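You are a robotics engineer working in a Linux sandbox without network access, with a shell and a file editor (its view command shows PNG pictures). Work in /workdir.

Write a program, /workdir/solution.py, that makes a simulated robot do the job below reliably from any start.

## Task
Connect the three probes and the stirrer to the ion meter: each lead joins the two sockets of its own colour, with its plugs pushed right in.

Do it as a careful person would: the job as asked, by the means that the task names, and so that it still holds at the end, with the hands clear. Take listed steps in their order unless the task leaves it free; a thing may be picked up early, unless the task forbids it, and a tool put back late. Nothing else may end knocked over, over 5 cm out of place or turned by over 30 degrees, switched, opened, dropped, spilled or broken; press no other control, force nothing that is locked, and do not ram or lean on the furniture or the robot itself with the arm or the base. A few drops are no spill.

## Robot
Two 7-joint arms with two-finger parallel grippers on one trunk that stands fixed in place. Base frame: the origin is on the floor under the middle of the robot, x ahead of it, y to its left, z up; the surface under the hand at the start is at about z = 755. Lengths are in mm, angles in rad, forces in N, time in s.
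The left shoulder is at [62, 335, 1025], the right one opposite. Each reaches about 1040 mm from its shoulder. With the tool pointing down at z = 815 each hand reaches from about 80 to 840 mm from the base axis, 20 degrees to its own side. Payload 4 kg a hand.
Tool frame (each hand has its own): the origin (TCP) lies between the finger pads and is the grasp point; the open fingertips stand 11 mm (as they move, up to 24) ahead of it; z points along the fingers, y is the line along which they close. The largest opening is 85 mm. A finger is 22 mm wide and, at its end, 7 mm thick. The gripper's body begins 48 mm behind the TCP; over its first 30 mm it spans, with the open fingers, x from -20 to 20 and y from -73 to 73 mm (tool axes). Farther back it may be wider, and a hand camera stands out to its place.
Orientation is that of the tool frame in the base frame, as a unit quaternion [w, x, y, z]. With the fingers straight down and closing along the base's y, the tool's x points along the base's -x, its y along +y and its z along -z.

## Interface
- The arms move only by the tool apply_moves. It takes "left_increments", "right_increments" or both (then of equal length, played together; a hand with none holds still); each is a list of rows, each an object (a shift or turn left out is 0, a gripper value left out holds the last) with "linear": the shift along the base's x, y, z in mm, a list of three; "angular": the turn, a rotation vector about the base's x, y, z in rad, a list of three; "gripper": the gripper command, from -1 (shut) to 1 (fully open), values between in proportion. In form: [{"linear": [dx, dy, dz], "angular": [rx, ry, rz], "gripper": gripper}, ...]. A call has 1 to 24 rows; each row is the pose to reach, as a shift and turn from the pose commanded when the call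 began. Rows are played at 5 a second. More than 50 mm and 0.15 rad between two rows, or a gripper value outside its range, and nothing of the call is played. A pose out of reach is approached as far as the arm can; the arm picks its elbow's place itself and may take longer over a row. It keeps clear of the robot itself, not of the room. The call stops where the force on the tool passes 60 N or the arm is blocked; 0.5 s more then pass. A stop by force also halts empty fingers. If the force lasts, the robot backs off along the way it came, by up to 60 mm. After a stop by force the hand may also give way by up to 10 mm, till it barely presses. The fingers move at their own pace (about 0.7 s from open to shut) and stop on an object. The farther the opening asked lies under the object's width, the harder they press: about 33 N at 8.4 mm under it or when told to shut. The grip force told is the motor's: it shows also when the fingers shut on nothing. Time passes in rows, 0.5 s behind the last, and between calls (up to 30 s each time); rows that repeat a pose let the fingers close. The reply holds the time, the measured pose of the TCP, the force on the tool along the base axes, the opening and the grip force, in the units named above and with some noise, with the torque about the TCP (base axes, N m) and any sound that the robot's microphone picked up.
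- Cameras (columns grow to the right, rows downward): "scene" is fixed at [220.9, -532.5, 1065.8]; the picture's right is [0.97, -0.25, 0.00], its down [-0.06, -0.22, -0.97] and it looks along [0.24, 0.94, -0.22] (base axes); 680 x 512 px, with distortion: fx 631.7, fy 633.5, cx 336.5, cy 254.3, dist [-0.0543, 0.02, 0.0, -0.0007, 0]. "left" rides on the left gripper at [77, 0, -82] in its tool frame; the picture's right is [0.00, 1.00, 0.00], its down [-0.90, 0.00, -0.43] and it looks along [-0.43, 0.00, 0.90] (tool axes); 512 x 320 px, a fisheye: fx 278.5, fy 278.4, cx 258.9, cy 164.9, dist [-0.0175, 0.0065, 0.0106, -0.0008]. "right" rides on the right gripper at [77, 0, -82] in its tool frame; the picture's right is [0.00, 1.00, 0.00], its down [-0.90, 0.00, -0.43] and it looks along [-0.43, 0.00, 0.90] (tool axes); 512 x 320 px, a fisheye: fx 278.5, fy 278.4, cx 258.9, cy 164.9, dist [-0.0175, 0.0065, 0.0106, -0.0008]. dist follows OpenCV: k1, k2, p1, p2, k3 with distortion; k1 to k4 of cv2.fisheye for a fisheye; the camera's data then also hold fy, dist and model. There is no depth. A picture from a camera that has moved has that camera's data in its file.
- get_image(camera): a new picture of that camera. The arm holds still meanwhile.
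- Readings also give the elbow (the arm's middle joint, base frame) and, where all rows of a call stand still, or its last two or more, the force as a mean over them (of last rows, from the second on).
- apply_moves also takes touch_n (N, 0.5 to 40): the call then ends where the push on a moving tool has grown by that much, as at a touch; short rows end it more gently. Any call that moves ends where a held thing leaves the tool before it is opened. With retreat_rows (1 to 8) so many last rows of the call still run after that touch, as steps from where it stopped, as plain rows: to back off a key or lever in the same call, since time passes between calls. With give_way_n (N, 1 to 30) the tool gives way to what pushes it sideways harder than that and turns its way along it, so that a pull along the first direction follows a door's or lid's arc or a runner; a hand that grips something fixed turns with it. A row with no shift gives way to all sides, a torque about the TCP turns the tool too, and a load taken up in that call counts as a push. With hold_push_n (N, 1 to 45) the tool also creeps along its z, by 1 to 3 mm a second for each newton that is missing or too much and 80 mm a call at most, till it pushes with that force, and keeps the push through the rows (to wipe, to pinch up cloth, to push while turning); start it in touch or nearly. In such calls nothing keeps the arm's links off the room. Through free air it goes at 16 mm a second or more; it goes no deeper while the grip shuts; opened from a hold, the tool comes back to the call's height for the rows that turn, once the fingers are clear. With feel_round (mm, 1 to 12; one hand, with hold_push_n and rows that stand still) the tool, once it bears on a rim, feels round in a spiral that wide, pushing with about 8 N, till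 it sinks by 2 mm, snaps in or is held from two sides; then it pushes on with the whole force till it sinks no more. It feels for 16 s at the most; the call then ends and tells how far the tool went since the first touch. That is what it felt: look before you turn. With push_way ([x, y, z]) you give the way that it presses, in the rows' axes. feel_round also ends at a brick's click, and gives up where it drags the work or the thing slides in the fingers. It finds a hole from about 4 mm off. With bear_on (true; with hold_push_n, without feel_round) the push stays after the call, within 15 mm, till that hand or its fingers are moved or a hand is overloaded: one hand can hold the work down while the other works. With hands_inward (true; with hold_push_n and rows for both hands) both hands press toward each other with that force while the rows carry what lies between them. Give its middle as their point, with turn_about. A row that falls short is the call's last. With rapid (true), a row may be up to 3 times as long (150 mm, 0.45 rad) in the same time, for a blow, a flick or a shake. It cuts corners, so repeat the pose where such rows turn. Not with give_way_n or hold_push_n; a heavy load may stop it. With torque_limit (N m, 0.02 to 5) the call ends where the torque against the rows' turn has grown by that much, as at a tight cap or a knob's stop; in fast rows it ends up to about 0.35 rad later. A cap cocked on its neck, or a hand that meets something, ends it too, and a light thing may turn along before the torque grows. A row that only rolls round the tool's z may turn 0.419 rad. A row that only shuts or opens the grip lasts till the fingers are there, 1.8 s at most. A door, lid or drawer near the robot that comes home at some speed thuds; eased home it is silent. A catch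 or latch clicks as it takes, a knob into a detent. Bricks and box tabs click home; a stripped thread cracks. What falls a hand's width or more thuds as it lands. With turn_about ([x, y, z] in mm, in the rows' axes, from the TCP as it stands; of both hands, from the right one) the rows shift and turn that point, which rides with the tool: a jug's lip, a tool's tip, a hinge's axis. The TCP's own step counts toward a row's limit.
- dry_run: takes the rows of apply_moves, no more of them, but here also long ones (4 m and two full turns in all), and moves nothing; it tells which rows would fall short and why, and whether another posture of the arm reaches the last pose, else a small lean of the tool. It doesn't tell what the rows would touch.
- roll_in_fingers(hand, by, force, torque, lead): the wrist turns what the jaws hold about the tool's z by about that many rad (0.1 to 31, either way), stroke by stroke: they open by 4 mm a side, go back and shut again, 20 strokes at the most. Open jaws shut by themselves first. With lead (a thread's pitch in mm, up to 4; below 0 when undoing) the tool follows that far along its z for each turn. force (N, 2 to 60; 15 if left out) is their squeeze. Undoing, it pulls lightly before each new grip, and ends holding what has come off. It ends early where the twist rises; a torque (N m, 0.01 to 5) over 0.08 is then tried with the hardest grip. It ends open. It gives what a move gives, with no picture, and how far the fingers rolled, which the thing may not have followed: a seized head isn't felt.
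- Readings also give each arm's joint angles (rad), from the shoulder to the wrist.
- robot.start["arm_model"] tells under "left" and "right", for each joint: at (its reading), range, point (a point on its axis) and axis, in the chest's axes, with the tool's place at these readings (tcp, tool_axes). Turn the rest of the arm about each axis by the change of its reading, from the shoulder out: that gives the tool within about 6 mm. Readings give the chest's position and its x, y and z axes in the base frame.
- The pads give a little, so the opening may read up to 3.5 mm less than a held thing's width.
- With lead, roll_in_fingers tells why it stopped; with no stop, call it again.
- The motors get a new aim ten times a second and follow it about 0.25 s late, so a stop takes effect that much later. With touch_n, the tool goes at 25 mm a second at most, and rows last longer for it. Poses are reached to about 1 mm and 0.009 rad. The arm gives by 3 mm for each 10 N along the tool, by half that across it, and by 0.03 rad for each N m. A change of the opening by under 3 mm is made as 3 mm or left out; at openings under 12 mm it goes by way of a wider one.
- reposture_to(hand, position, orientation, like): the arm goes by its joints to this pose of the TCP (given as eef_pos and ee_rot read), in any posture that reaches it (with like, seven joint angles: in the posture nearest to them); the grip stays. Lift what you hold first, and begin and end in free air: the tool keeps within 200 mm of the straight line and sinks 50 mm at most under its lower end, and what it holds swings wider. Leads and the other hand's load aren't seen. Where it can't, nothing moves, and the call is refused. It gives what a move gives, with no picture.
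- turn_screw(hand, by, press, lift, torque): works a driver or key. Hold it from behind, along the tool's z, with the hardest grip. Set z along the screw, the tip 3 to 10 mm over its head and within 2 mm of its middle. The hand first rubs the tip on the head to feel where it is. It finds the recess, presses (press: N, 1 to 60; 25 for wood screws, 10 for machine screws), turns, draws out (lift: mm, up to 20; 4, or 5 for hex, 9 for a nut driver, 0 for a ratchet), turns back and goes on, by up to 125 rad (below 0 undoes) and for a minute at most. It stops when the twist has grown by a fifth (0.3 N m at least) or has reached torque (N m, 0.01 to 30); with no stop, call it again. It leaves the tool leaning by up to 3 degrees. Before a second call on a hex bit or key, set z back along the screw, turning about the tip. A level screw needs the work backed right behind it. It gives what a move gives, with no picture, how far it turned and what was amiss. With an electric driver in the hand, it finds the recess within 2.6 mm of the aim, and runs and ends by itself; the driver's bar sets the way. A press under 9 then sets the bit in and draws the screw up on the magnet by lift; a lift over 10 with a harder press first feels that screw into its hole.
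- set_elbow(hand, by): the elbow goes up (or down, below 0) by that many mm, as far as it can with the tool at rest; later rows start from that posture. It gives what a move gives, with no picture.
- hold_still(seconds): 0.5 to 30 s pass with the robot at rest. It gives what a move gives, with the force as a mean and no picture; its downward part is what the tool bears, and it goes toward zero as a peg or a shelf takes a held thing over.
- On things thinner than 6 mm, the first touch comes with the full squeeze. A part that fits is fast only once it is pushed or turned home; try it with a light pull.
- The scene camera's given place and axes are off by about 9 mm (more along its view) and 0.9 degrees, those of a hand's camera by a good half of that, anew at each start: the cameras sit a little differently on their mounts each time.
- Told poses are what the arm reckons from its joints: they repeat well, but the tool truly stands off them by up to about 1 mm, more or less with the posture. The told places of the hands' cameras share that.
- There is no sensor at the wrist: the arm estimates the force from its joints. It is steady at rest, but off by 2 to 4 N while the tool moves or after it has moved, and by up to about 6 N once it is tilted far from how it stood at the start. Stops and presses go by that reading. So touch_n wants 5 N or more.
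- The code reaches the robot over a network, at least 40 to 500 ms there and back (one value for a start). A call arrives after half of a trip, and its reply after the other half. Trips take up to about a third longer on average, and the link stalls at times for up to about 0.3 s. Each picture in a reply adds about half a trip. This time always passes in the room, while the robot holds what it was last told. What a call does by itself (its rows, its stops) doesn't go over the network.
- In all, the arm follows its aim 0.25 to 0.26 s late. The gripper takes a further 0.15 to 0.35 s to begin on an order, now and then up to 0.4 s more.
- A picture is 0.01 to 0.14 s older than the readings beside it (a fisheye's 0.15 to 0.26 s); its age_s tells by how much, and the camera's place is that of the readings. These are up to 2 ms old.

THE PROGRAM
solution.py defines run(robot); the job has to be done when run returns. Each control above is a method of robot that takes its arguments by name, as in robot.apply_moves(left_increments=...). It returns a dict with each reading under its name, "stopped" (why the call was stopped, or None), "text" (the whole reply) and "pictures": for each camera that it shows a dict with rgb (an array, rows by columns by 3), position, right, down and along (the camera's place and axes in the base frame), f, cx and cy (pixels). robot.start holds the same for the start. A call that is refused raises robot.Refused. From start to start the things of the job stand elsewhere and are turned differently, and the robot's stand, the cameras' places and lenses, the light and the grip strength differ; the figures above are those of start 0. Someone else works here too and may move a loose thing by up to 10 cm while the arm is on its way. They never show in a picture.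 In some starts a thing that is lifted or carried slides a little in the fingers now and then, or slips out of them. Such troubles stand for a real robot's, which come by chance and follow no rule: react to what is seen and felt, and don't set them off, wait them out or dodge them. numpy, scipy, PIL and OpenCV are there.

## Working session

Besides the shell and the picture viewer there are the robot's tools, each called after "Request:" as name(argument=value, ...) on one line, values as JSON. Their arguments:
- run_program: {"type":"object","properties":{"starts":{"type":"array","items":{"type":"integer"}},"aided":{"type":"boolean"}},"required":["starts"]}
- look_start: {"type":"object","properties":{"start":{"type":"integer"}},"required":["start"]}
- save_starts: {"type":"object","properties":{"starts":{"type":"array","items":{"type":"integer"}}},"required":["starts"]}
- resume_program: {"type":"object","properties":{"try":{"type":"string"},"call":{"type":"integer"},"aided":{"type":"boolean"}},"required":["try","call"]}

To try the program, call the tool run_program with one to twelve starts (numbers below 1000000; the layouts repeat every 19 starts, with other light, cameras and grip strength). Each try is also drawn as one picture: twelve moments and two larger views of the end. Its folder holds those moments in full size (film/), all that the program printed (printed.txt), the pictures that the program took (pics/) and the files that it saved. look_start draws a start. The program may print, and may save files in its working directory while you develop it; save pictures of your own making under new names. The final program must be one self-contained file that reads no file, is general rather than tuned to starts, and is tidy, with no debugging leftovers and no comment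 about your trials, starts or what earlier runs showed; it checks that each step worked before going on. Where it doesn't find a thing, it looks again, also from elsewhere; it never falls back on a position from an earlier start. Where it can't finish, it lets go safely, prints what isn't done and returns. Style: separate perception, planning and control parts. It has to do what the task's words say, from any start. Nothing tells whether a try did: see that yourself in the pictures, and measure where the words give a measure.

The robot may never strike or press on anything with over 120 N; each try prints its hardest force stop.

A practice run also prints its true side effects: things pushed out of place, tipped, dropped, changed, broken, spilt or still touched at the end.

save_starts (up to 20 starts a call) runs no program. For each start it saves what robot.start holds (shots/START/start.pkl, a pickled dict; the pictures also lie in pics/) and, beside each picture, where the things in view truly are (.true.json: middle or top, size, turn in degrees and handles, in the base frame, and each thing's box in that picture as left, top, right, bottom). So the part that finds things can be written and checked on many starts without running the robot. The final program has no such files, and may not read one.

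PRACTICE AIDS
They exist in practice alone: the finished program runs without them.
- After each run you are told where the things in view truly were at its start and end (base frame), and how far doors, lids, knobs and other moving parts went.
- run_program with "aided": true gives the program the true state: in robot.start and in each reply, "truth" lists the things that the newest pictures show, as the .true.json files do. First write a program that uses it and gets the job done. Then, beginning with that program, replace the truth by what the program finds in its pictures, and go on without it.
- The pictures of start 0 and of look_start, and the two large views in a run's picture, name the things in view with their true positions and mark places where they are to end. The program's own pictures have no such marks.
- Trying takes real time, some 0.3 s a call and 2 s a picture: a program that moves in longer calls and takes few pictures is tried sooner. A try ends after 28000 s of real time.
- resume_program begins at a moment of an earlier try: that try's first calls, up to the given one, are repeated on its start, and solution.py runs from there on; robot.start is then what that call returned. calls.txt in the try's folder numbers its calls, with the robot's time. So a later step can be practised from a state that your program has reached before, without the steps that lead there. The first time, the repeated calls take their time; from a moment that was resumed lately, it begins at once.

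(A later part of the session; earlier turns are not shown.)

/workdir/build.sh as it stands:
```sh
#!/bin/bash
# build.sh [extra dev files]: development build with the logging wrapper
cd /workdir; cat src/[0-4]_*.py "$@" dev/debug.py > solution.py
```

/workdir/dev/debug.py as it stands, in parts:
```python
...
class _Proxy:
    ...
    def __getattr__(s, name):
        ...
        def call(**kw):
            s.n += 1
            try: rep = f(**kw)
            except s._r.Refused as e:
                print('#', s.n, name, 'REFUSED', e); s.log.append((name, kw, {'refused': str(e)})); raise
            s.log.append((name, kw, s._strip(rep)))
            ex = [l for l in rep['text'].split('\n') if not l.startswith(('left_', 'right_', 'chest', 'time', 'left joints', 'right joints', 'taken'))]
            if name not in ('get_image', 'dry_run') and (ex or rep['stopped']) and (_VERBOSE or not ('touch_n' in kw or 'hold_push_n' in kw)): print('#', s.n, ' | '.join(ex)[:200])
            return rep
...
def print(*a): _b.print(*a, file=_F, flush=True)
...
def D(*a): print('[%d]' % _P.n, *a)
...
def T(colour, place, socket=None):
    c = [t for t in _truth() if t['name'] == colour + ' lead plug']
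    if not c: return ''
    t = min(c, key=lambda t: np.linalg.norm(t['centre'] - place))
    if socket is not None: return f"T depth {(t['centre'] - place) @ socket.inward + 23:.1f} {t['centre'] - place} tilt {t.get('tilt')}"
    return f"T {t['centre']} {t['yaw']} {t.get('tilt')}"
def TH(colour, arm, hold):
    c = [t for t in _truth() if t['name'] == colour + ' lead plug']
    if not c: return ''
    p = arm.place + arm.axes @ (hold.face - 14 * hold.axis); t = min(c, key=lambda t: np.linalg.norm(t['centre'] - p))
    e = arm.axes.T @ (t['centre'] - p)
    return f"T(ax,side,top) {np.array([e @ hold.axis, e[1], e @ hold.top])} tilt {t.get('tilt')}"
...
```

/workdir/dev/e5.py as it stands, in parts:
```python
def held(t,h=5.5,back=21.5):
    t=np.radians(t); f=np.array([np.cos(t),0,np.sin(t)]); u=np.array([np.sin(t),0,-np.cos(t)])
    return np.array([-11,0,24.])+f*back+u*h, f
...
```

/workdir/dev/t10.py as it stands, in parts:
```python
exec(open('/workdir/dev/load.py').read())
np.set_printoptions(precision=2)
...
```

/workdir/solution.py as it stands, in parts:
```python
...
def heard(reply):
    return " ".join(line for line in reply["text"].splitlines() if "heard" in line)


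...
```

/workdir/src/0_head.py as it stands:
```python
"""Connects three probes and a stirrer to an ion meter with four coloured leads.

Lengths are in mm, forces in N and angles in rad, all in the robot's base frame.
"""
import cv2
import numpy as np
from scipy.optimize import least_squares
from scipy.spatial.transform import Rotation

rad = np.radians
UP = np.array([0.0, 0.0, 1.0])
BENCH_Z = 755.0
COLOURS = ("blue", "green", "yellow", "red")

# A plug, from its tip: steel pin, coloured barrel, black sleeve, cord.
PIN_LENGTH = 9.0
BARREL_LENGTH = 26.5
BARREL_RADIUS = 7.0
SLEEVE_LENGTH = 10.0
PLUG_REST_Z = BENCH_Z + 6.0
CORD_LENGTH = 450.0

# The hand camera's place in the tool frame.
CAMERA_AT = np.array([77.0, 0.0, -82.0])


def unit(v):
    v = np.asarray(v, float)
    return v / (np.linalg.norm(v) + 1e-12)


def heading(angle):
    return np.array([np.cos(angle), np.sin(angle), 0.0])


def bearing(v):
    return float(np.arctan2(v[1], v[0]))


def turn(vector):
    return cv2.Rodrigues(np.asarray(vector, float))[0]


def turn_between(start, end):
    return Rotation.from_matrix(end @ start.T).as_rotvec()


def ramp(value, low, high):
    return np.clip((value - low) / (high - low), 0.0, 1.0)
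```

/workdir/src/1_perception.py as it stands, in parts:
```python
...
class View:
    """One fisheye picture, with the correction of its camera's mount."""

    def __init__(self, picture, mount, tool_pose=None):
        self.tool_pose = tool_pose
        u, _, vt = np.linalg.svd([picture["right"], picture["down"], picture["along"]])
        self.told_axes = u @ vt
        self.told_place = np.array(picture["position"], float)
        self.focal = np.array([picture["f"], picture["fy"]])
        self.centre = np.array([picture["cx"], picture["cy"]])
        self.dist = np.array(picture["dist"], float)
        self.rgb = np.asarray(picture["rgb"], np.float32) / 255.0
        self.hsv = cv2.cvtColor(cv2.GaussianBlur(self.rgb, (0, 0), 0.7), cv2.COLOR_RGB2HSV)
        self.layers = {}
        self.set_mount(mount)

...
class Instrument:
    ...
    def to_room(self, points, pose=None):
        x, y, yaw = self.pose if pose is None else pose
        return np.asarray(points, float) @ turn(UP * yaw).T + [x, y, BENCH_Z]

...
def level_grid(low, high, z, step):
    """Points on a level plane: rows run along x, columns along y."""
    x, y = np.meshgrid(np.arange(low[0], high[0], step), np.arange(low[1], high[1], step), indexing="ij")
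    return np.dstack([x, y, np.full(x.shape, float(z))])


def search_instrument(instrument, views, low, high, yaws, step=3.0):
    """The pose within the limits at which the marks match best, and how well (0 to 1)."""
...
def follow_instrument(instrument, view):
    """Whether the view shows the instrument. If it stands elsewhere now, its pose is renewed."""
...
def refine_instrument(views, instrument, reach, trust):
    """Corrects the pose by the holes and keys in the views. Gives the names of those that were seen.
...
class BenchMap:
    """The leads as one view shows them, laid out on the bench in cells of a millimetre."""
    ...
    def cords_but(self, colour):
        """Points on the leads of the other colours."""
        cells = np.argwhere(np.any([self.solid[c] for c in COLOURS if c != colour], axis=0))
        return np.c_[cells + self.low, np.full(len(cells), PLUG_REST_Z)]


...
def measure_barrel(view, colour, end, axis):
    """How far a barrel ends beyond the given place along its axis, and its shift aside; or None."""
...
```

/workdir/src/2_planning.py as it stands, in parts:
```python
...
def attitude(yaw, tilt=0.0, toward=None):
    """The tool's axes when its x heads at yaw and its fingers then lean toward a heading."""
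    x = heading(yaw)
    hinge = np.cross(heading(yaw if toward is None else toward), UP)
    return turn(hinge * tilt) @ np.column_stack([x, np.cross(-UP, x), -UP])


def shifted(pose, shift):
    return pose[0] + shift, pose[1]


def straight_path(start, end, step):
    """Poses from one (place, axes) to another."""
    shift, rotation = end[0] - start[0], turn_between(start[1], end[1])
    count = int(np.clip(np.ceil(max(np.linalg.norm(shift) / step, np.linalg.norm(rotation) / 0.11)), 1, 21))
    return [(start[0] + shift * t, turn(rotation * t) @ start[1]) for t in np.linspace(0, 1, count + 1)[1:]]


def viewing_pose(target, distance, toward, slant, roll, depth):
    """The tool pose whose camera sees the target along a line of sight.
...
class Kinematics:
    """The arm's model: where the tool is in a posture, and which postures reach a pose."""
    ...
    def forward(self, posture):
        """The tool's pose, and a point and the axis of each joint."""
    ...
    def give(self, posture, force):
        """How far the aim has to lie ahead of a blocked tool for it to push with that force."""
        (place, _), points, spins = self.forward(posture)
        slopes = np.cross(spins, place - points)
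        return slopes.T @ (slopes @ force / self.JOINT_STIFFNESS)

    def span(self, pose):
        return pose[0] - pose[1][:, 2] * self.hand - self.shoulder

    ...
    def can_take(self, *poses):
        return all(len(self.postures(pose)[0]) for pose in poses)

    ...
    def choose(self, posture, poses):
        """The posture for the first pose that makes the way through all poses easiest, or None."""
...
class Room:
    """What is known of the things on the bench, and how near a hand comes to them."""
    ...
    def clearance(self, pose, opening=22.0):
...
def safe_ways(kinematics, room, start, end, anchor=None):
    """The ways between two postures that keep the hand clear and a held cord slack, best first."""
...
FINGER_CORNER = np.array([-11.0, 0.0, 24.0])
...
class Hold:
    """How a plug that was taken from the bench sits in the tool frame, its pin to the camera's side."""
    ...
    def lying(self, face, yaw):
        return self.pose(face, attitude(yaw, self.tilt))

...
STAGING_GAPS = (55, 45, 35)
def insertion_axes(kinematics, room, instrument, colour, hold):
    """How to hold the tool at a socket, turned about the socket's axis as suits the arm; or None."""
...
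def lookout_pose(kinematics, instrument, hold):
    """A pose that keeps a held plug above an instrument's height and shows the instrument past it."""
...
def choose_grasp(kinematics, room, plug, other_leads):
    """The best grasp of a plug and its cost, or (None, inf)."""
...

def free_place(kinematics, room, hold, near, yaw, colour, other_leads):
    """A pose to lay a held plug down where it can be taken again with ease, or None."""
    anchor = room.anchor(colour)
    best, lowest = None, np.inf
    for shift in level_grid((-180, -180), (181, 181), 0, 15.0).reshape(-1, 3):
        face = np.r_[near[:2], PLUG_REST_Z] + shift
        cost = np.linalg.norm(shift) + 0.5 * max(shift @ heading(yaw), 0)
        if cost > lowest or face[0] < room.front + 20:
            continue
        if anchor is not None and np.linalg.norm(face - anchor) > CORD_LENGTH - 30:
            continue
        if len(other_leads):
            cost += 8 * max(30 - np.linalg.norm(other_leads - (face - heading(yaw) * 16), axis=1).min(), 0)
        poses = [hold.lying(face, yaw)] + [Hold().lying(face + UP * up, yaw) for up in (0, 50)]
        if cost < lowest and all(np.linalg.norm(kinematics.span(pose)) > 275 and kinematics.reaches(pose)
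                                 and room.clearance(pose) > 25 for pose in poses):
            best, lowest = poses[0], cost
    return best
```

```bash
cd /workdir && python3 - <<'E'
p='src/1_perception.py'; s=open(p).read()
def rep(a,b):
    global s
    assert s.count(a)==1,(s.count(a),a); s=s.replace(a,b)
rep('''    def __init__(self, picture, mount, tool_pose=None):
        self.tool_pose = tool_pose
''','''    def __init__(self, picture, mount):
''')
open(p,'w').write(s)
p='src/2_planning.py'; s=open(p).read()
a=s.index('def free_place(')
s=s[:a]+'''def free_place(kinematics, room, hold, pose, colour, other_leads):
    """A pose near the given one to lay a held plug down where it is easy to take again, or None."""
    anchor, axis = room.anchor(colour), pose[1] @ hold.axis
    near = np.r_[(pose[0] + pose[1] @ hold.face)[:2], PLUG_REST_Z]
    facing = bearing(axis if axis[2] > -0.7 else pose[1][:, 0])
    faces = near + level_grid((-255, -180), (181, 181), 0, 15.0).reshape(-1, 3)
    places = [(np.linalg.norm(face - near) + 0.5 * max((face - near) @ heading(facing), 0) + 50 * abs(swing),
               face, facing + swing) for face in faces for swing in rad([0, 30, -30, 60, -60, 90, -90])]
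    best, lowest = None, np.inf
    for cost, face, yaw in sorted(places, key=lambda place: place[0]):
        if cost > lowest:
            break
        tail = face - heading(yaw) * (BARREL_LENGTH + SLEEVE_LENGTH)
        if min(face[0], tail[0]) < room.front + 15:
            continue
        if anchor is not None and np.linalg.norm(tail - anchor) > CORD_LENGTH - 40:
            continue
        if len(other_leads):
            cost += 8 * max(30 - np.linalg.norm(other_leads - (face + tail) / 2, axis=1).min(), 0)
        poses = [hold.lying(face, yaw)] + [Hold().lying(face + UP * up, yaw) for up in (0, 50)]
        if cost < lowest and all(275 < np.linalg.norm(kinematics.span(pose)) < 700 for pose in poses) and all(
                room.clearance(pose) > 25 for pose in poses):
            best, lowest = poses[0], cost
    return best


'''
open(p,'w').write(s)
E
cat > src/3_control.py <<'E'
# ======================================================================
# Control
# ======================================================================

class Setback(Exception):
    """A step did not work; the job looks again and goes on."""


class Link:
    """The robot, with its latest readings and the sounds that it has heard."""

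    def __init__(self, robot):
        self.robot, self.readings, self.sounds = robot, dict(robot.start), []

    def call(self, control, **arguments):
        """Gives the control's reply, or None if it is refused."""
        try:
            reply = getattr(self.robot, control)(**arguments)
        except self.robot.Refused:
            return None
        self.readings.update(reply)
        self.sounds += [line for line in reply["text"].splitlines() if "heard" in line]
        return reply

    def count(self, sound):
        return sum(line.count(sound) for line in self.sounds)


class Arm:
    """One arm with its gripper and its camera."""

    def __init__(self, link, side, room):
        self.link, self.side, self.room = link, side, room
        self.kinematics = Kinematics(link.robot.start, side)
        self.mount = np.zeros(6)
        self.calibrated = False
        first = View(link.robot.start["pictures"][side], self.mount)
        self.tool_in_camera = first.told_axes @ (self.place - first.told_place), first.told_axes @ self.axes

    def reading(self, name):
        return self.link.readings[f"{self.side}_{name}"]

    @property
    def place(self):
        return np.array(self.reading("eef_pos"), float)

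    @property
    def axes(self):
        w, x, y, z = self.reading("ee_rot")
        return Rotation.from_quat([x, y, z, w]).as_matrix()

    @property
    def pose(self):
        return self.place, self.axes

    @property
    def posture(self):
        return np.array(self.reading("joint angles"), float)

    @property
    def force(self):
        return np.array(self.reading("contact_force"), float)

    def play(self, poses, opening=None, **options):
        """Runs through up to 24 poses, counted from where the tool is. Tells why it stopped, if it did."""
        place, axes = self.pose
        rows = [{"linear": (p - place).tolist(), "angular": turn_between(axes, a).tolist()} for p, a in poses]
        if opening is not None:
            rows[0]["gripper"] = float(np.clip(opening / 42.5 - 1, -1, 1))
        reply = self.link.call("apply_moves", **{f"{self.side}_increments": rows}, **options)
        if reply is None:
            raise Setback(f"a move of the {self.side} hand was refused")
        return reply["stopped"]

    def go(self, pose, opening=None, step=20.0, rest=1, **options):
        """A short move in a straight line."""
        path = straight_path(self.pose, pose, step)
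        stopped = self.play(path + path[-1:] * rest, opening, **options)
        if stopped:
            raise Setback(f"the {self.side} hand was stopped: {stopped}")

    def settle(self, pose):
        """Goes to a pose near other things, stopping at a touch, and takes out what error is left."""
        for _ in range(4):
            self.go(pose, touch_n=14)
            if np.linalg.norm(self.place - pose[0]) < 0.6:
                return
        if np.linalg.norm(self.place - pose[0]) > 2.0:
            raise Setback(f"the {self.side} hand falls short of its aim")

    def touch_down(self, pose):
        """Lowers the hand onto the bench at a pose. Gives how far above the pose it came to rest."""
        self.settle(shifted(pose, UP * 16))
        self.play(straight_path(self.pose, shifted(pose, -UP * 7), 4.0), touch_n=5)
        return self.place[2] - pose[0][2]

    def lean(self, force):
        """Makes a blocked tool push by that much more."""
        shift = self.kinematics.give(self.posture, force)
        stopped = self.play([shifted(self.pose, shift * share) for share in (0.5, 1, 1)])
        if stopped:
            raise Setback(f"the {self.side} hand was stopped: {stopped}")

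    def relax(self, idle):
        """Takes the load off the tool, until it feels the force that it felt in free air."""
        for _ in range(4):
            if np.linalg.norm(self.force - idle) > 4.0:
                self.lean(self.force - idle)

    def grip(self, opening):
        """Sets the fingers and gives the opening that they come to."""
        self.play([self.pose] * 3, opening)
        for _ in range(3):
            before = self.reading("opening")
            self.play([self.pose])
            if abs(self.reading("opening") - before) < 0.4:
                break
        return self.reading("opening")

    def travel(self, pose, onward=(), anchor=None):
        """A long move by the joints, to the posture that suits the poses that are to follow."""
        for _ in range(3):
            start = self.posture
            goal = self.kinematics.choose(start, [pose, *onward])
            for way in () if goal is None else safe_ways(self.kinematics, self.room, start, goal, anchor):
                if all(self.hop(self.kinematics.forward(like)[0], like) for like in way[:-1]) and self.hop(pose, goal):
                    return
                if self.kinematics.travel(start, self.posture) > 0.05:
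                    break
            else:
                break
        raise Setback(f"the {self.side} arm finds no way to {np.round(pose[0])}")

    def hop(self, pose, like):
        x, y, z, w = Rotation.from_matrix(pose[1]).as_quat().tolist()
        reply = self.link.call("reposture_to", hand=self.side, position=pose[0].tolist(), orientation=[w, x, y, z],
                               like=like.tolist())
        if reply is not None and reply["stopped"]:
            raise Setback(f"the {self.side} arm was stopped: {reply['stopped']}")
        return np.linalg.norm(self.place - pose[0]) < 5 and np.linalg.norm(turn_between(self.axes, pose[1])) < 0.05

    def look(self):
        """Takes a picture, and notes any instrument in it that has been moved."""
        view = View(self.link.call("get_image", camera=self.side)["pictures"][self.side], self.mount)
        for instrument in (self.room.meter, self.room.stand):
            if instrument.pose is not None:
                was = instrument.pose
                follow_instrument(instrument, view)
                if instrument.pose is not was: D('MOVED', instrument.name, was[:2], instrument.pose[:2], round(np.degrees(instrument.pose[2] - was[2])))
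        return view

    def look_from(self, pose, opening=None, **way):
        self.travel(pose, **way)
        self.play([self.pose] * (1 if opening is None else 4), opening)
        return self.look()

    def pose_in(self, view):
        """Where the tool was when a picture was taken."""
        place, axes = self.tool_in_camera
        return view.told_place + view.told_axes.T @ place, view.told_axes.T @ axes


E
cat > src/4_task.py <<'E'
# ======================================================================
# The job
# ======================================================================

def tool_pose(place, yaw, tilt=0.0, toward=0.0):
    return np.array(place, float), attitude(rad(yaw), rad(tilt), rad(toward))


PARKED = {"left": tool_pose((370, 440, 1090), 90), "right": tool_pose((320, -200, 1090), 150)}
OVERVIEWS = {
    "left": [tool_pose((420, 330, 1080), 140, 25), tool_pose((480, 400, 1090), 140, 35, -10),
             tool_pose((460, 230, 1090), 130, 30), tool_pose((370, 380, 1080), 140, 5)],
    "right": [tool_pose((370, 0, 1070), 180, 22), tool_pose((380, 70, 1060), 180, 38),
              tool_pose((350, -100, 1080), 180, 35), tool_pose((340, 20, 1080), 180, 5)],
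}

# Target in the instrument's frame, distance, and in degrees: bearing, slant, roll and depth.
CALIBRATION_VIEWS = {
    "probe stand": [((25, -20, 100), 270, 0, 42, 135, 20), ((0, -40, 34), 190, -10, 40, 155, 25),
                    ((55, 0, 165), 150, -20, 30, 165, 25), ((55, 0, 165), 200, 0, 12, 80, 5),
                    ((55, 0, 165), 160, 0, 10, 0, 12), ((55, 0, 165), 220, 0, 22, -50, 8),
                    ((0, -40, 34), 170, 0, 20, 0, 3)],
    "ion meter": [((0, 0, 34), 250, 5, 48, 175, 20), ((0, 0, 34), 165, 10, 35, 170, 26),
                  ((0, 0, 34), 230, 25, 42, 115, 5), ((0, 0, 34), 240, 15, 35, 55, 8),
                  ((0, 0, 34), 160, 0, 21, 0, 4), ((0, 0, 34), 220, 0, 25, -50, 8)],
}
PROBE_VIEWS = [((55, 0, 165), 205, 0, 12, 90, 8), ((55, 0, 165), 220, -20, 20, 120, 8), ((55, 0, 165), 220, 0, 10, 0, 12)]

# Where the pin is tried round a socket's reckoned place: across the fingers, and along them.
SEARCH = [(0, 0), (0, 2.5), (0, -2.5), (2.5, 0), (-2.5, 0), (0, 5), (0, -5)]
HARDEST_PUSH = 48.0


class Job:
    def __init__(self, robot):
        self.room, self.link = Room(), Link(robot)
        self.left, self.right = Arm(self.link, "left", self.room), Arm(self.link, "right", self.room)
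        self.arm_for = {self.room.meter: self.right, self.room.stand: self.left}
        self.working = None
        self.failures = Counter()

    def take_turn(self, arm):
        """Clears the bench of the other arm."""
        if self.working not in (None, arm):
            self.working.travel(PARKED[self.working.side])
        self.working = arm

    # ---- finding things

    def find(self, arm, wanted):
        """Looks from one place after another until the instruments are found."""
        self.take_turn(arm)
        missing = list(wanted)
        for pose in OVERVIEWS[arm.side]:
            view = arm.look_from(pose, opening=0)
            for instrument in list(missing):
                if instrument.sockets:
                    limits = (380, -250), (850, 600), rad(np.arange(-60, 61, 3))
                else:
                    limits = (380, -350), (800, 100), [0.0]
                place, match = search_instrument(instrument, [view], *limits)
                D(arm.side, instrument.name, place[:2], round(np.degrees(place[2])), round(match, 2))
                if match > 0.7:
                    instrument.pose = place
                    missing.remove(instrument)
            if not missing:
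                return
        raise Setback(f"the {missing[0].name} is not to be seen")

    def views_of(self, instrument, plans):
        """Pictures of an instrument from those of the planned places that its arm can get to."""
        arm = self.arm_for[instrument]
        for target, distance, toward, *angles in plans:
            pose = viewing_pose(instrument.to_room(target), distance, instrument.pose[2] + rad(toward), *rad(angles))
            if arm.kinematics.can_take(pose) and self.room.clearance(pose) > 25:
                yield arm.look_from(pose)

    def calibrate(self, instrument):
        arm = self.arm_for[instrument]
        self.take_turn(arm)
        mount = calibrate(list(self.views_of(instrument, CALIBRATION_VIEWS[instrument.name])), instrument)
        if mount is None:
            self.find(arm, [instrument])
            raise Setback(f"the {arm.side} camera could not be checked on the {instrument.name}")
        arm.mount, arm.calibrated = mount, True
        D(arm.side, 'mount', mount[:3], np.degrees(mount[3:]), instrument.pose[:2], round(np.degrees(instrument.pose[2]), 1))

    def survey(self):
        """Finds what is not yet known: the instruments, and how the cameras sit on the hands."""
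        room = self.room
        for arm, things in ((self.right, (room.meter, room.neighbour)), (self.left, (room.stand,))):
            if any(thing.pose is None for thing in things):
                self.find(arm, [thing for thing in things if thing.pose is None])
        room.front, room.left = room.neighbour.pose[0] - 200, room.neighbour.pose[1] + 755
        for instrument in (room.stand, room.meter):
            if not self.arm_for[instrument].calibrated:
                self.calibrate(instrument)

    def locate_probe(self, colour):
        stand = self.room.stand
        for view in self.views_of(stand, PROBE_VIEWS):
            was = stand.socket(colour).place
            if colour in refine_instrument([view], stand, 14, 8.0):
                D('   probe', colour, 'moved', stand.socket(colour).place - was)
                return
        self.find(self.left, [stand])
        raise Setback(f"the {colour} probe is not where it was")

    def vantages(self, arm):
        x, y = max(self.room.neighbour.pose[0] - 130, 345), self.room.neighbour.pose[1]
        yaw, shifts = (-np.pi / 2, (50, 190, -60, 320)) if arm is self.right else (np.pi / 2, (560, 420, 640, 280))
        for shift in shifts:
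            pose = viewing_pose(np.array([x, y + shift, PLUG_REST_Z]), 310, yaw, 0, 0, rad(12))
            if arm.kinematics.can_take(pose):
                yield pose

    def next_plug(self, instrument, colours):
        """Looks over the bench for the loose plug that is best to take next."""
        room, arm = self.room, self.arm_for[instrument]
        for pose in self.vantages(arm):
            bench = BenchMap(arm.look_from(pose, opening=70), room.instruments)
            choices = []
            for rank, colour in enumerate(colours):
                plugs = sorted(bench.plugs(colour), key=lambda plug: plug.place[1])
                if plugs and (room.anchor(colour) is not None or plugs[0].place[1] < room.meter.pose[1] + 160):
                    grasp, cost = choose_grasp(arm.kinematics, room, plugs[0], bench.cords_but(colour))
                    D('  ', colour, plugs[0].place[:2], round(np.degrees(plugs[0].yaw)), 'cost %.1f' % cost)
                    if grasp is not None:
                        cost += (0.7 if instrument is room.meter else 8) * rank + 6 * self.failures[instrument, colour]
                        choices.append((cost, grasp))
            if choices:
                return min(choices, key=lambda choice: choice[0])[1], bench
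        raise Setback(f"no plug to take for {', '.join(colours)}")

    # ---- handling a plug

    def pick(self, arm, grasp, onward):
        """Takes a plug from the bench after a close look. Gives how it is held."""
        colour = grasp.plug.colour
        hover = shifted(grasp.pose, UP * 70 - heading(grasp.yaw) * 15)
        if not arm.kinematics.can_take(hover):
            hover = shifted(grasp.pose, UP * 50)
        bench = BenchMap(arm.look_from(hover, opening=46, onward=[grasp.pose, *onward]), self.room.instruments)
        plugs = [plug for plug in bench.plugs(colour) if np.linalg.norm(plug.place - grasp.plug.place) < 20]
        if not plugs:
            raise Setback(f"the {colour} plug is no longer where it was")
        grasp, cost = choose_grasp(arm.kinematics, self.room, plugs[0], bench.cords_but(colour))
        if grasp is None:
            raise Setback(f"there is no room to take the {colour} plug")
        D('pick', arm.side, colour, plugs[0].place[:2], round(np.degrees(plugs[0].yaw)), 'tilt/skew', np.degrees([grasp.tilt, grasp.skew]), grasp.offset, 'cost %.1f' % cost, T(colour, plugs[0].place))
        arm.go(shifted(grasp.pose, UP * 40), opening=grasp.opening)
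        height = arm.touch_down(grasp.pose)
        arm.play([shifted(arm.pose, UP * 0.5)])
        opening = arm.grip(0)
        D('   height %.1f' % height, 'opening', opening, 'grip', arm.reading('gripper_force'))
        if opening < 9:
            raise Setback(f"the fingers missed the {colour} plug")
        hold = grasp.hold
        hold.face = hold.face - hold.top * 0.3
        hold.square = hold.square and abs(height) < 2.5 and opening < 13.5
        return hold

    def check_hold(self, arm, view, colour, hold):
        """Corrects the hold by what the camera shows."""
        place, axes = arm.pose_in(view)
        if arm.reading("opening") < 9:
            raise Setback(f"the {colour} plug has left the fingers")
        seen = measure_barrel(view, colour, place + axes @ hold.face, axes @ hold.axis)
        if seen is None:
            raise Setback(f"the {colour} plug lies askew in the fingers")
        hold.face = hold.face + hold.axis * seen[0] + [0, seen[1] @ axes[:, 1], 0]
        if abs(seen[0]) > 1.0 or abs(hold.face[1]) > 1.0: D('   held: back %.1f side %.1f opening' % ((hold.face - FINGER_CORNER) @ hold.axis, hold.face[1]), arm.reading('opening'), TH(colour, arm, hold))

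    def lay_down(self, arm, colour, hold, other_leads):
        pose = free_place(arm.kinematics, self.room, hold, arm.pose, colour, other_leads)
        if pose is None:
            raise Setback(f"there is no free place for the {colour} plug")
        D('lay down at', pose[0], round(np.degrees(bearing(pose[1][:, 0]))))
        arm.travel(shifted(pose, UP * 45), anchor=self.room.anchor(colour))
        arm.touch_down(pose)
        arm.grip(30)
        arm.go(shifted(arm.pose, UP * 70))

    def sight(self, arm, instrument, colour, hold, onward):
        """Makes sure from above, with the plug in the hand, that the instrument is still in its place."""
        for _ in range(3):
            pose, was = lookout_pose(arm.kinematics, instrument, hold), instrument.pose
            if pose is None:
                break
            view = arm.look_from(pose, onward=onward, anchor=self.room.anchor(colour))
            self.check_hold(arm, view, colour, hold)
            if len(refine_instrument([view], instrument, 14, 8.0)) >= 2 or follow_instrument(instrument, view):
                D('   sight moved', instrument.pose[:2] - was[:2], round(np.degrees(instrument.pose[2] - was[2]), 1), sorted(map(str, refine_instrument([view], instrument, 14, 8.0))))
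                if np.linalg.norm(instrument.pose[:2] - was[:2]) < 25:
                    return
            else:
                break
        raise Setback(f"the {instrument.name} is not where it was")

    def aim(self, arm, instrument, colour, hold):
        """Brings the held plug before its socket and looks at both. Gives the tool's axes there."""
        axes = insertion_axes(arm.kinematics, self.room, instrument, colour, hold)
        if axes is None:
            raise Setback(f"the {colour} socket of the {instrument.name} is out of reach")
        socket = instrument.socket(colour)
        stages = [hold.before(socket, axes, gap) for gap in (*STAGING_GAPS, 0)]
        stages = [pose for pose in stages if arm.kinematics.can_take(pose)]
        view = arm.look_from(stages[0], onward=stages[-1:], anchor=self.room.anchor(colour))
        self.check_hold(arm, view, colour, hold)
        if not hold.fit:
            raise Setback(f"the {colour} plug has slid in the fingers")
        seen = refine_instrument([view], instrument, 6, 1.0 if socket.upright else 2.0)
        D('   aim', sorted(map(str, seen)), 'moved', instrument.socket(colour).place - socket.place, np.round(arm.posture, 1), 'tool y', axes[:, 1])
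        if colour not in seen:
            raise Setback(f"the {colour} socket of the {instrument.name} is not where it was")
        return axes

    def insert(self, arm, instrument, colour, hold, axes):
        """Feels the pin into its socket and pushes until it snaps in."""
        socket = instrument.socket(colour)
        inward, across = socket.inward, axes[:, 1]
        snaps = self.link.count("snap")

        def depth():
            return (arm.place + arm.axes @ hold.face - socket.place) @ inward + PIN_LENGTH

        B = np.array([inward, across, axes @ hold.top])
        for aside, over in SEARCH:
            shift = across * aside + axes @ hold.top * over
            arm.settle(hold.before(socket, axes, 3, shift))
            idle = arm.force
            arm.go(hold.before(socket, axes, -2.5, shift + arm.kinematics.give(arm.posture, inward * 7)), step=2.5)
            D('   feel', aside, over, 'tip', B @ (arm.place + arm.axes @ (hold.face + 9 * hold.axis) - socket.place), 'F', B @ (arm.force - idle), TH(colour, arm, hold))
            if depth() > 1.5:
                break
            arm.go(shifted(arm.pose, -inward * 6 - arm.kinematics.give(arm.posture, inward * 7)))
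        trace = []
        while 1.5 < depth() < 13 and self.link.count("snap") == snaps and (idle - arm.force) @ inward < HARDEST_PUSH:
            load = arm.force - idle
            sideways = load - inward * (load @ inward)
            arm.lean(inward * 3.5 + unit(sideways) * max(np.linalg.norm(sideways) - 3, 0))
            trace.append('%.1f@%.0f' % (depth(), (idle - arm.force) @ inward))
        snapped = self.link.count("snap") > snaps
        if snapped:
            arm.lean(inward * 6)
            trace.append('snap %.1f@%.0f' % (depth(), (idle - arm.force) @ inward))
        D('   push', *trace, 'tip', B @ (arm.place + arm.axes @ (hold.face + 9 * hold.axis) - socket.place), 'F', B @ (arm.force - idle), TH(colour, arm, hold))
        arm.relax(idle)
        if not snapped:
            arm.go(hold.before(socket, axes, 25), step=5)
            raise Setback(f"the {colour} plug does not go into the {instrument.name}")
        instrument.pose = instrument.pose + np.r_[inward[:2] * (depth() - PIN_LENGTH), 0]
        instrument.plugged.add(colour)
        arm.grip(28)
        arm.go(shifted(arm.pose, -axes[:, 2] * 60))

    def connect(self, instrument, colours):
        """Takes one of the loose plugs of these colours and puts it in its socket."""
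        arm = self.arm_for[instrument]
        self.take_turn(arm)
        if instrument.sockets[colours[0]].upright:
            self.locate_probe(colours[0])
        grasp, bench = self.next_plug(instrument, colours)
        colour = grasp.plug.colour
        self.failures[instrument, colour] += 1
        axes = insertion_axes(arm.kinematics, self.room, instrument, colour, Hold())
        onward = [] if axes is None else [Hold().before(instrument.socket(colour), axes, 0)]
        hold = self.pick(arm, grasp, onward)
        try:
            arm.go(shifted(arm.pose, UP * 55), step=15)
            self.check_hold(arm, arm.look(), colour, hold)
            if not hold.fit:
                self.failures[instrument, colour] -= 1
                raise Setback(f"the {colour} plug has to be taken anew")
            if not instrument.sockets[colour].upright:
                self.sight(arm, instrument, colour, hold, onward)
            self.insert(arm, instrument, colour, hold, self.aim(arm, instrument, colour, hold))
        except Setback as setback:
            D('SETBACK', setback)
            if 9 < arm.reading("opening") < 20:
                self.lay_down(arm, colour, hold, bench.cords_but(colour))
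            raise

    def recover(self):
        """Opens the working hand and lifts it away from whatever it is at."""
        arm = self.working
        try:
            if arm.reading("opening") < 26:
                arm.grip(28)
            if arm.place[2] < BENCH_Z + 90:
                arm.go(shifted(arm.pose, UP * 60), touch_n=15)
        except Setback as setback:
            print(setback)

    def open_sockets(self):
        room = self.room
        for instrument, order in ((room.meter, COLOURS), (room.stand, COLOURS[::-1])):
            colours = [colour for colour in order if colour not in instrument.plugged]
            if colours:
                yield instrument, colours

    def run(self):
        for _ in range(20):
            try:
                self.survey()
                todo = next(self.open_sockets(), None)
                if todo is None:
                    break
                self.connect(*todo)
            except Setback as setback:
                print(setback)
                self.recover()
        self.take_turn(None)
        D('DONE', self.room.meter.plugged, self.room.stand.plugged, self.link.sounds)


def run(robot):
    Job(robot).run()

E
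sed -i 's/^import cv2$/from collections import Counter\n\nimport cv2/' src/0_head.py
sed -i "s/('touch_n' in kw or 'hold_push_n' in kw)/(('touch_n' in kw and kw['touch_n'] < 6) or 'hold_push_n' in kw or ex == ['heard: snap'])/" dev/debug.py
./build.sh && python3 -c "exec(open('solution.py').read().split('# ---- development')[0])" && cat > dev/t11.py <<'E'
exec(open('/workdir/dev/load.py').read())
st=pickle.load(open('/workdir/shots/0/start.pkl','rb'))
KR,KL=Kinematics(st,'right'),Kinematics(st,'left')
room=Room(); 
for mp,sp,nb in [((628.7,160.6,-12.4),(586,388,7),(569,-41)),((500,124,-7),(480,330,10),(470,-85)),((680,60,0),(660,290,30),(620,-135)),((500,170,10),(480,400,-10),(470,-35)),((520,70,-20),(490,300,36),(470,-135))]:
    room.meter.pose=np.r_[mp[:2],rad(mp[2])]; room.stand.pose=np.r_[sp[:2],rad(sp[2])]; room.neighbour.pose=np.r_[nb,0.]; room.left=nb[1]+755
    out=[]
    t=time.time()
    for K,ins,order in((KR,room.meter,COLOURS),(KL,room.stand,COLOURS[::-1])):
        ins.plugged=set()
        for c in order:
            ax=insertion_axes(K,room,ins,c,Hold()); 
            out.append((c[0],None if ax is None else (round(np.degrees(np.arcsin(ax[2,1])) if not ins.sockets[c].upright else np.degrees(bearing(ax[:,2]))),round(np.linalg.norm(K.span(Hold().before(ins.socket(c),ax,0)))),K.can_take(Hold().before(ins.socket(c),ax,55)))))
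            ins.plugged.add(c)
        ins.plugged=set(); out.append(lookout_pose(K,ins,Hold()) is not None)
    print(out,round(time.time()-t,1))
E
python3 dev/t11.py
```

```text
[('b', (-15, 660, True)), ('g', (-5, 666, True)), ('y', (0, 648, True)), ('r', (0, 607, True)), True, ('r', (0, 373, True)), ('y', (-18, 327, True)), ('g', (-18, 339, True)), ('b', (-18, 355, True)), True] 0.1
[('b', (0, 616, True)), ('g', (0, 574, True)), ('y', (0, 532, True)), ('r', (0, 490, True)), True, ('r', (-10, 305, True)), ('y', (-35, 281, True)), ('g', (-30, 273, True)), ('b', (-30, 293, True)), True] 0.1
[('b', (0, 650, True)), ('g', (0, 618, True)), ('y', (0, 588, True)), ('r', (0, 561, True)), True, ('r', (0, 507, True)), ('y', (5, 380, True)), ('g', (5, 355, True)), ('b', (5, 333, True)), True] 0.1
[('b', (0, 605, True)), ('g', (0, 569, True)), ('y', (0, 534, True)), ('r', (0, 501, True)), True, ('r', (15, 302, True)), ('y', (-30, 275, True)), ('g', (-25, 281, True)), ('b', (-25, 314, True)), True] 0.1
[('b', (0, 620, True)), ('g', (0, 575, True)), ('y', (0, 531, True)), ('r', (0, 486, True)), True, ('r', (0, 363, True)), ('y', (26, 285, True)), ('g', (31, 271, True)), ('b', (41, 283, True)), True] 0.1
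```

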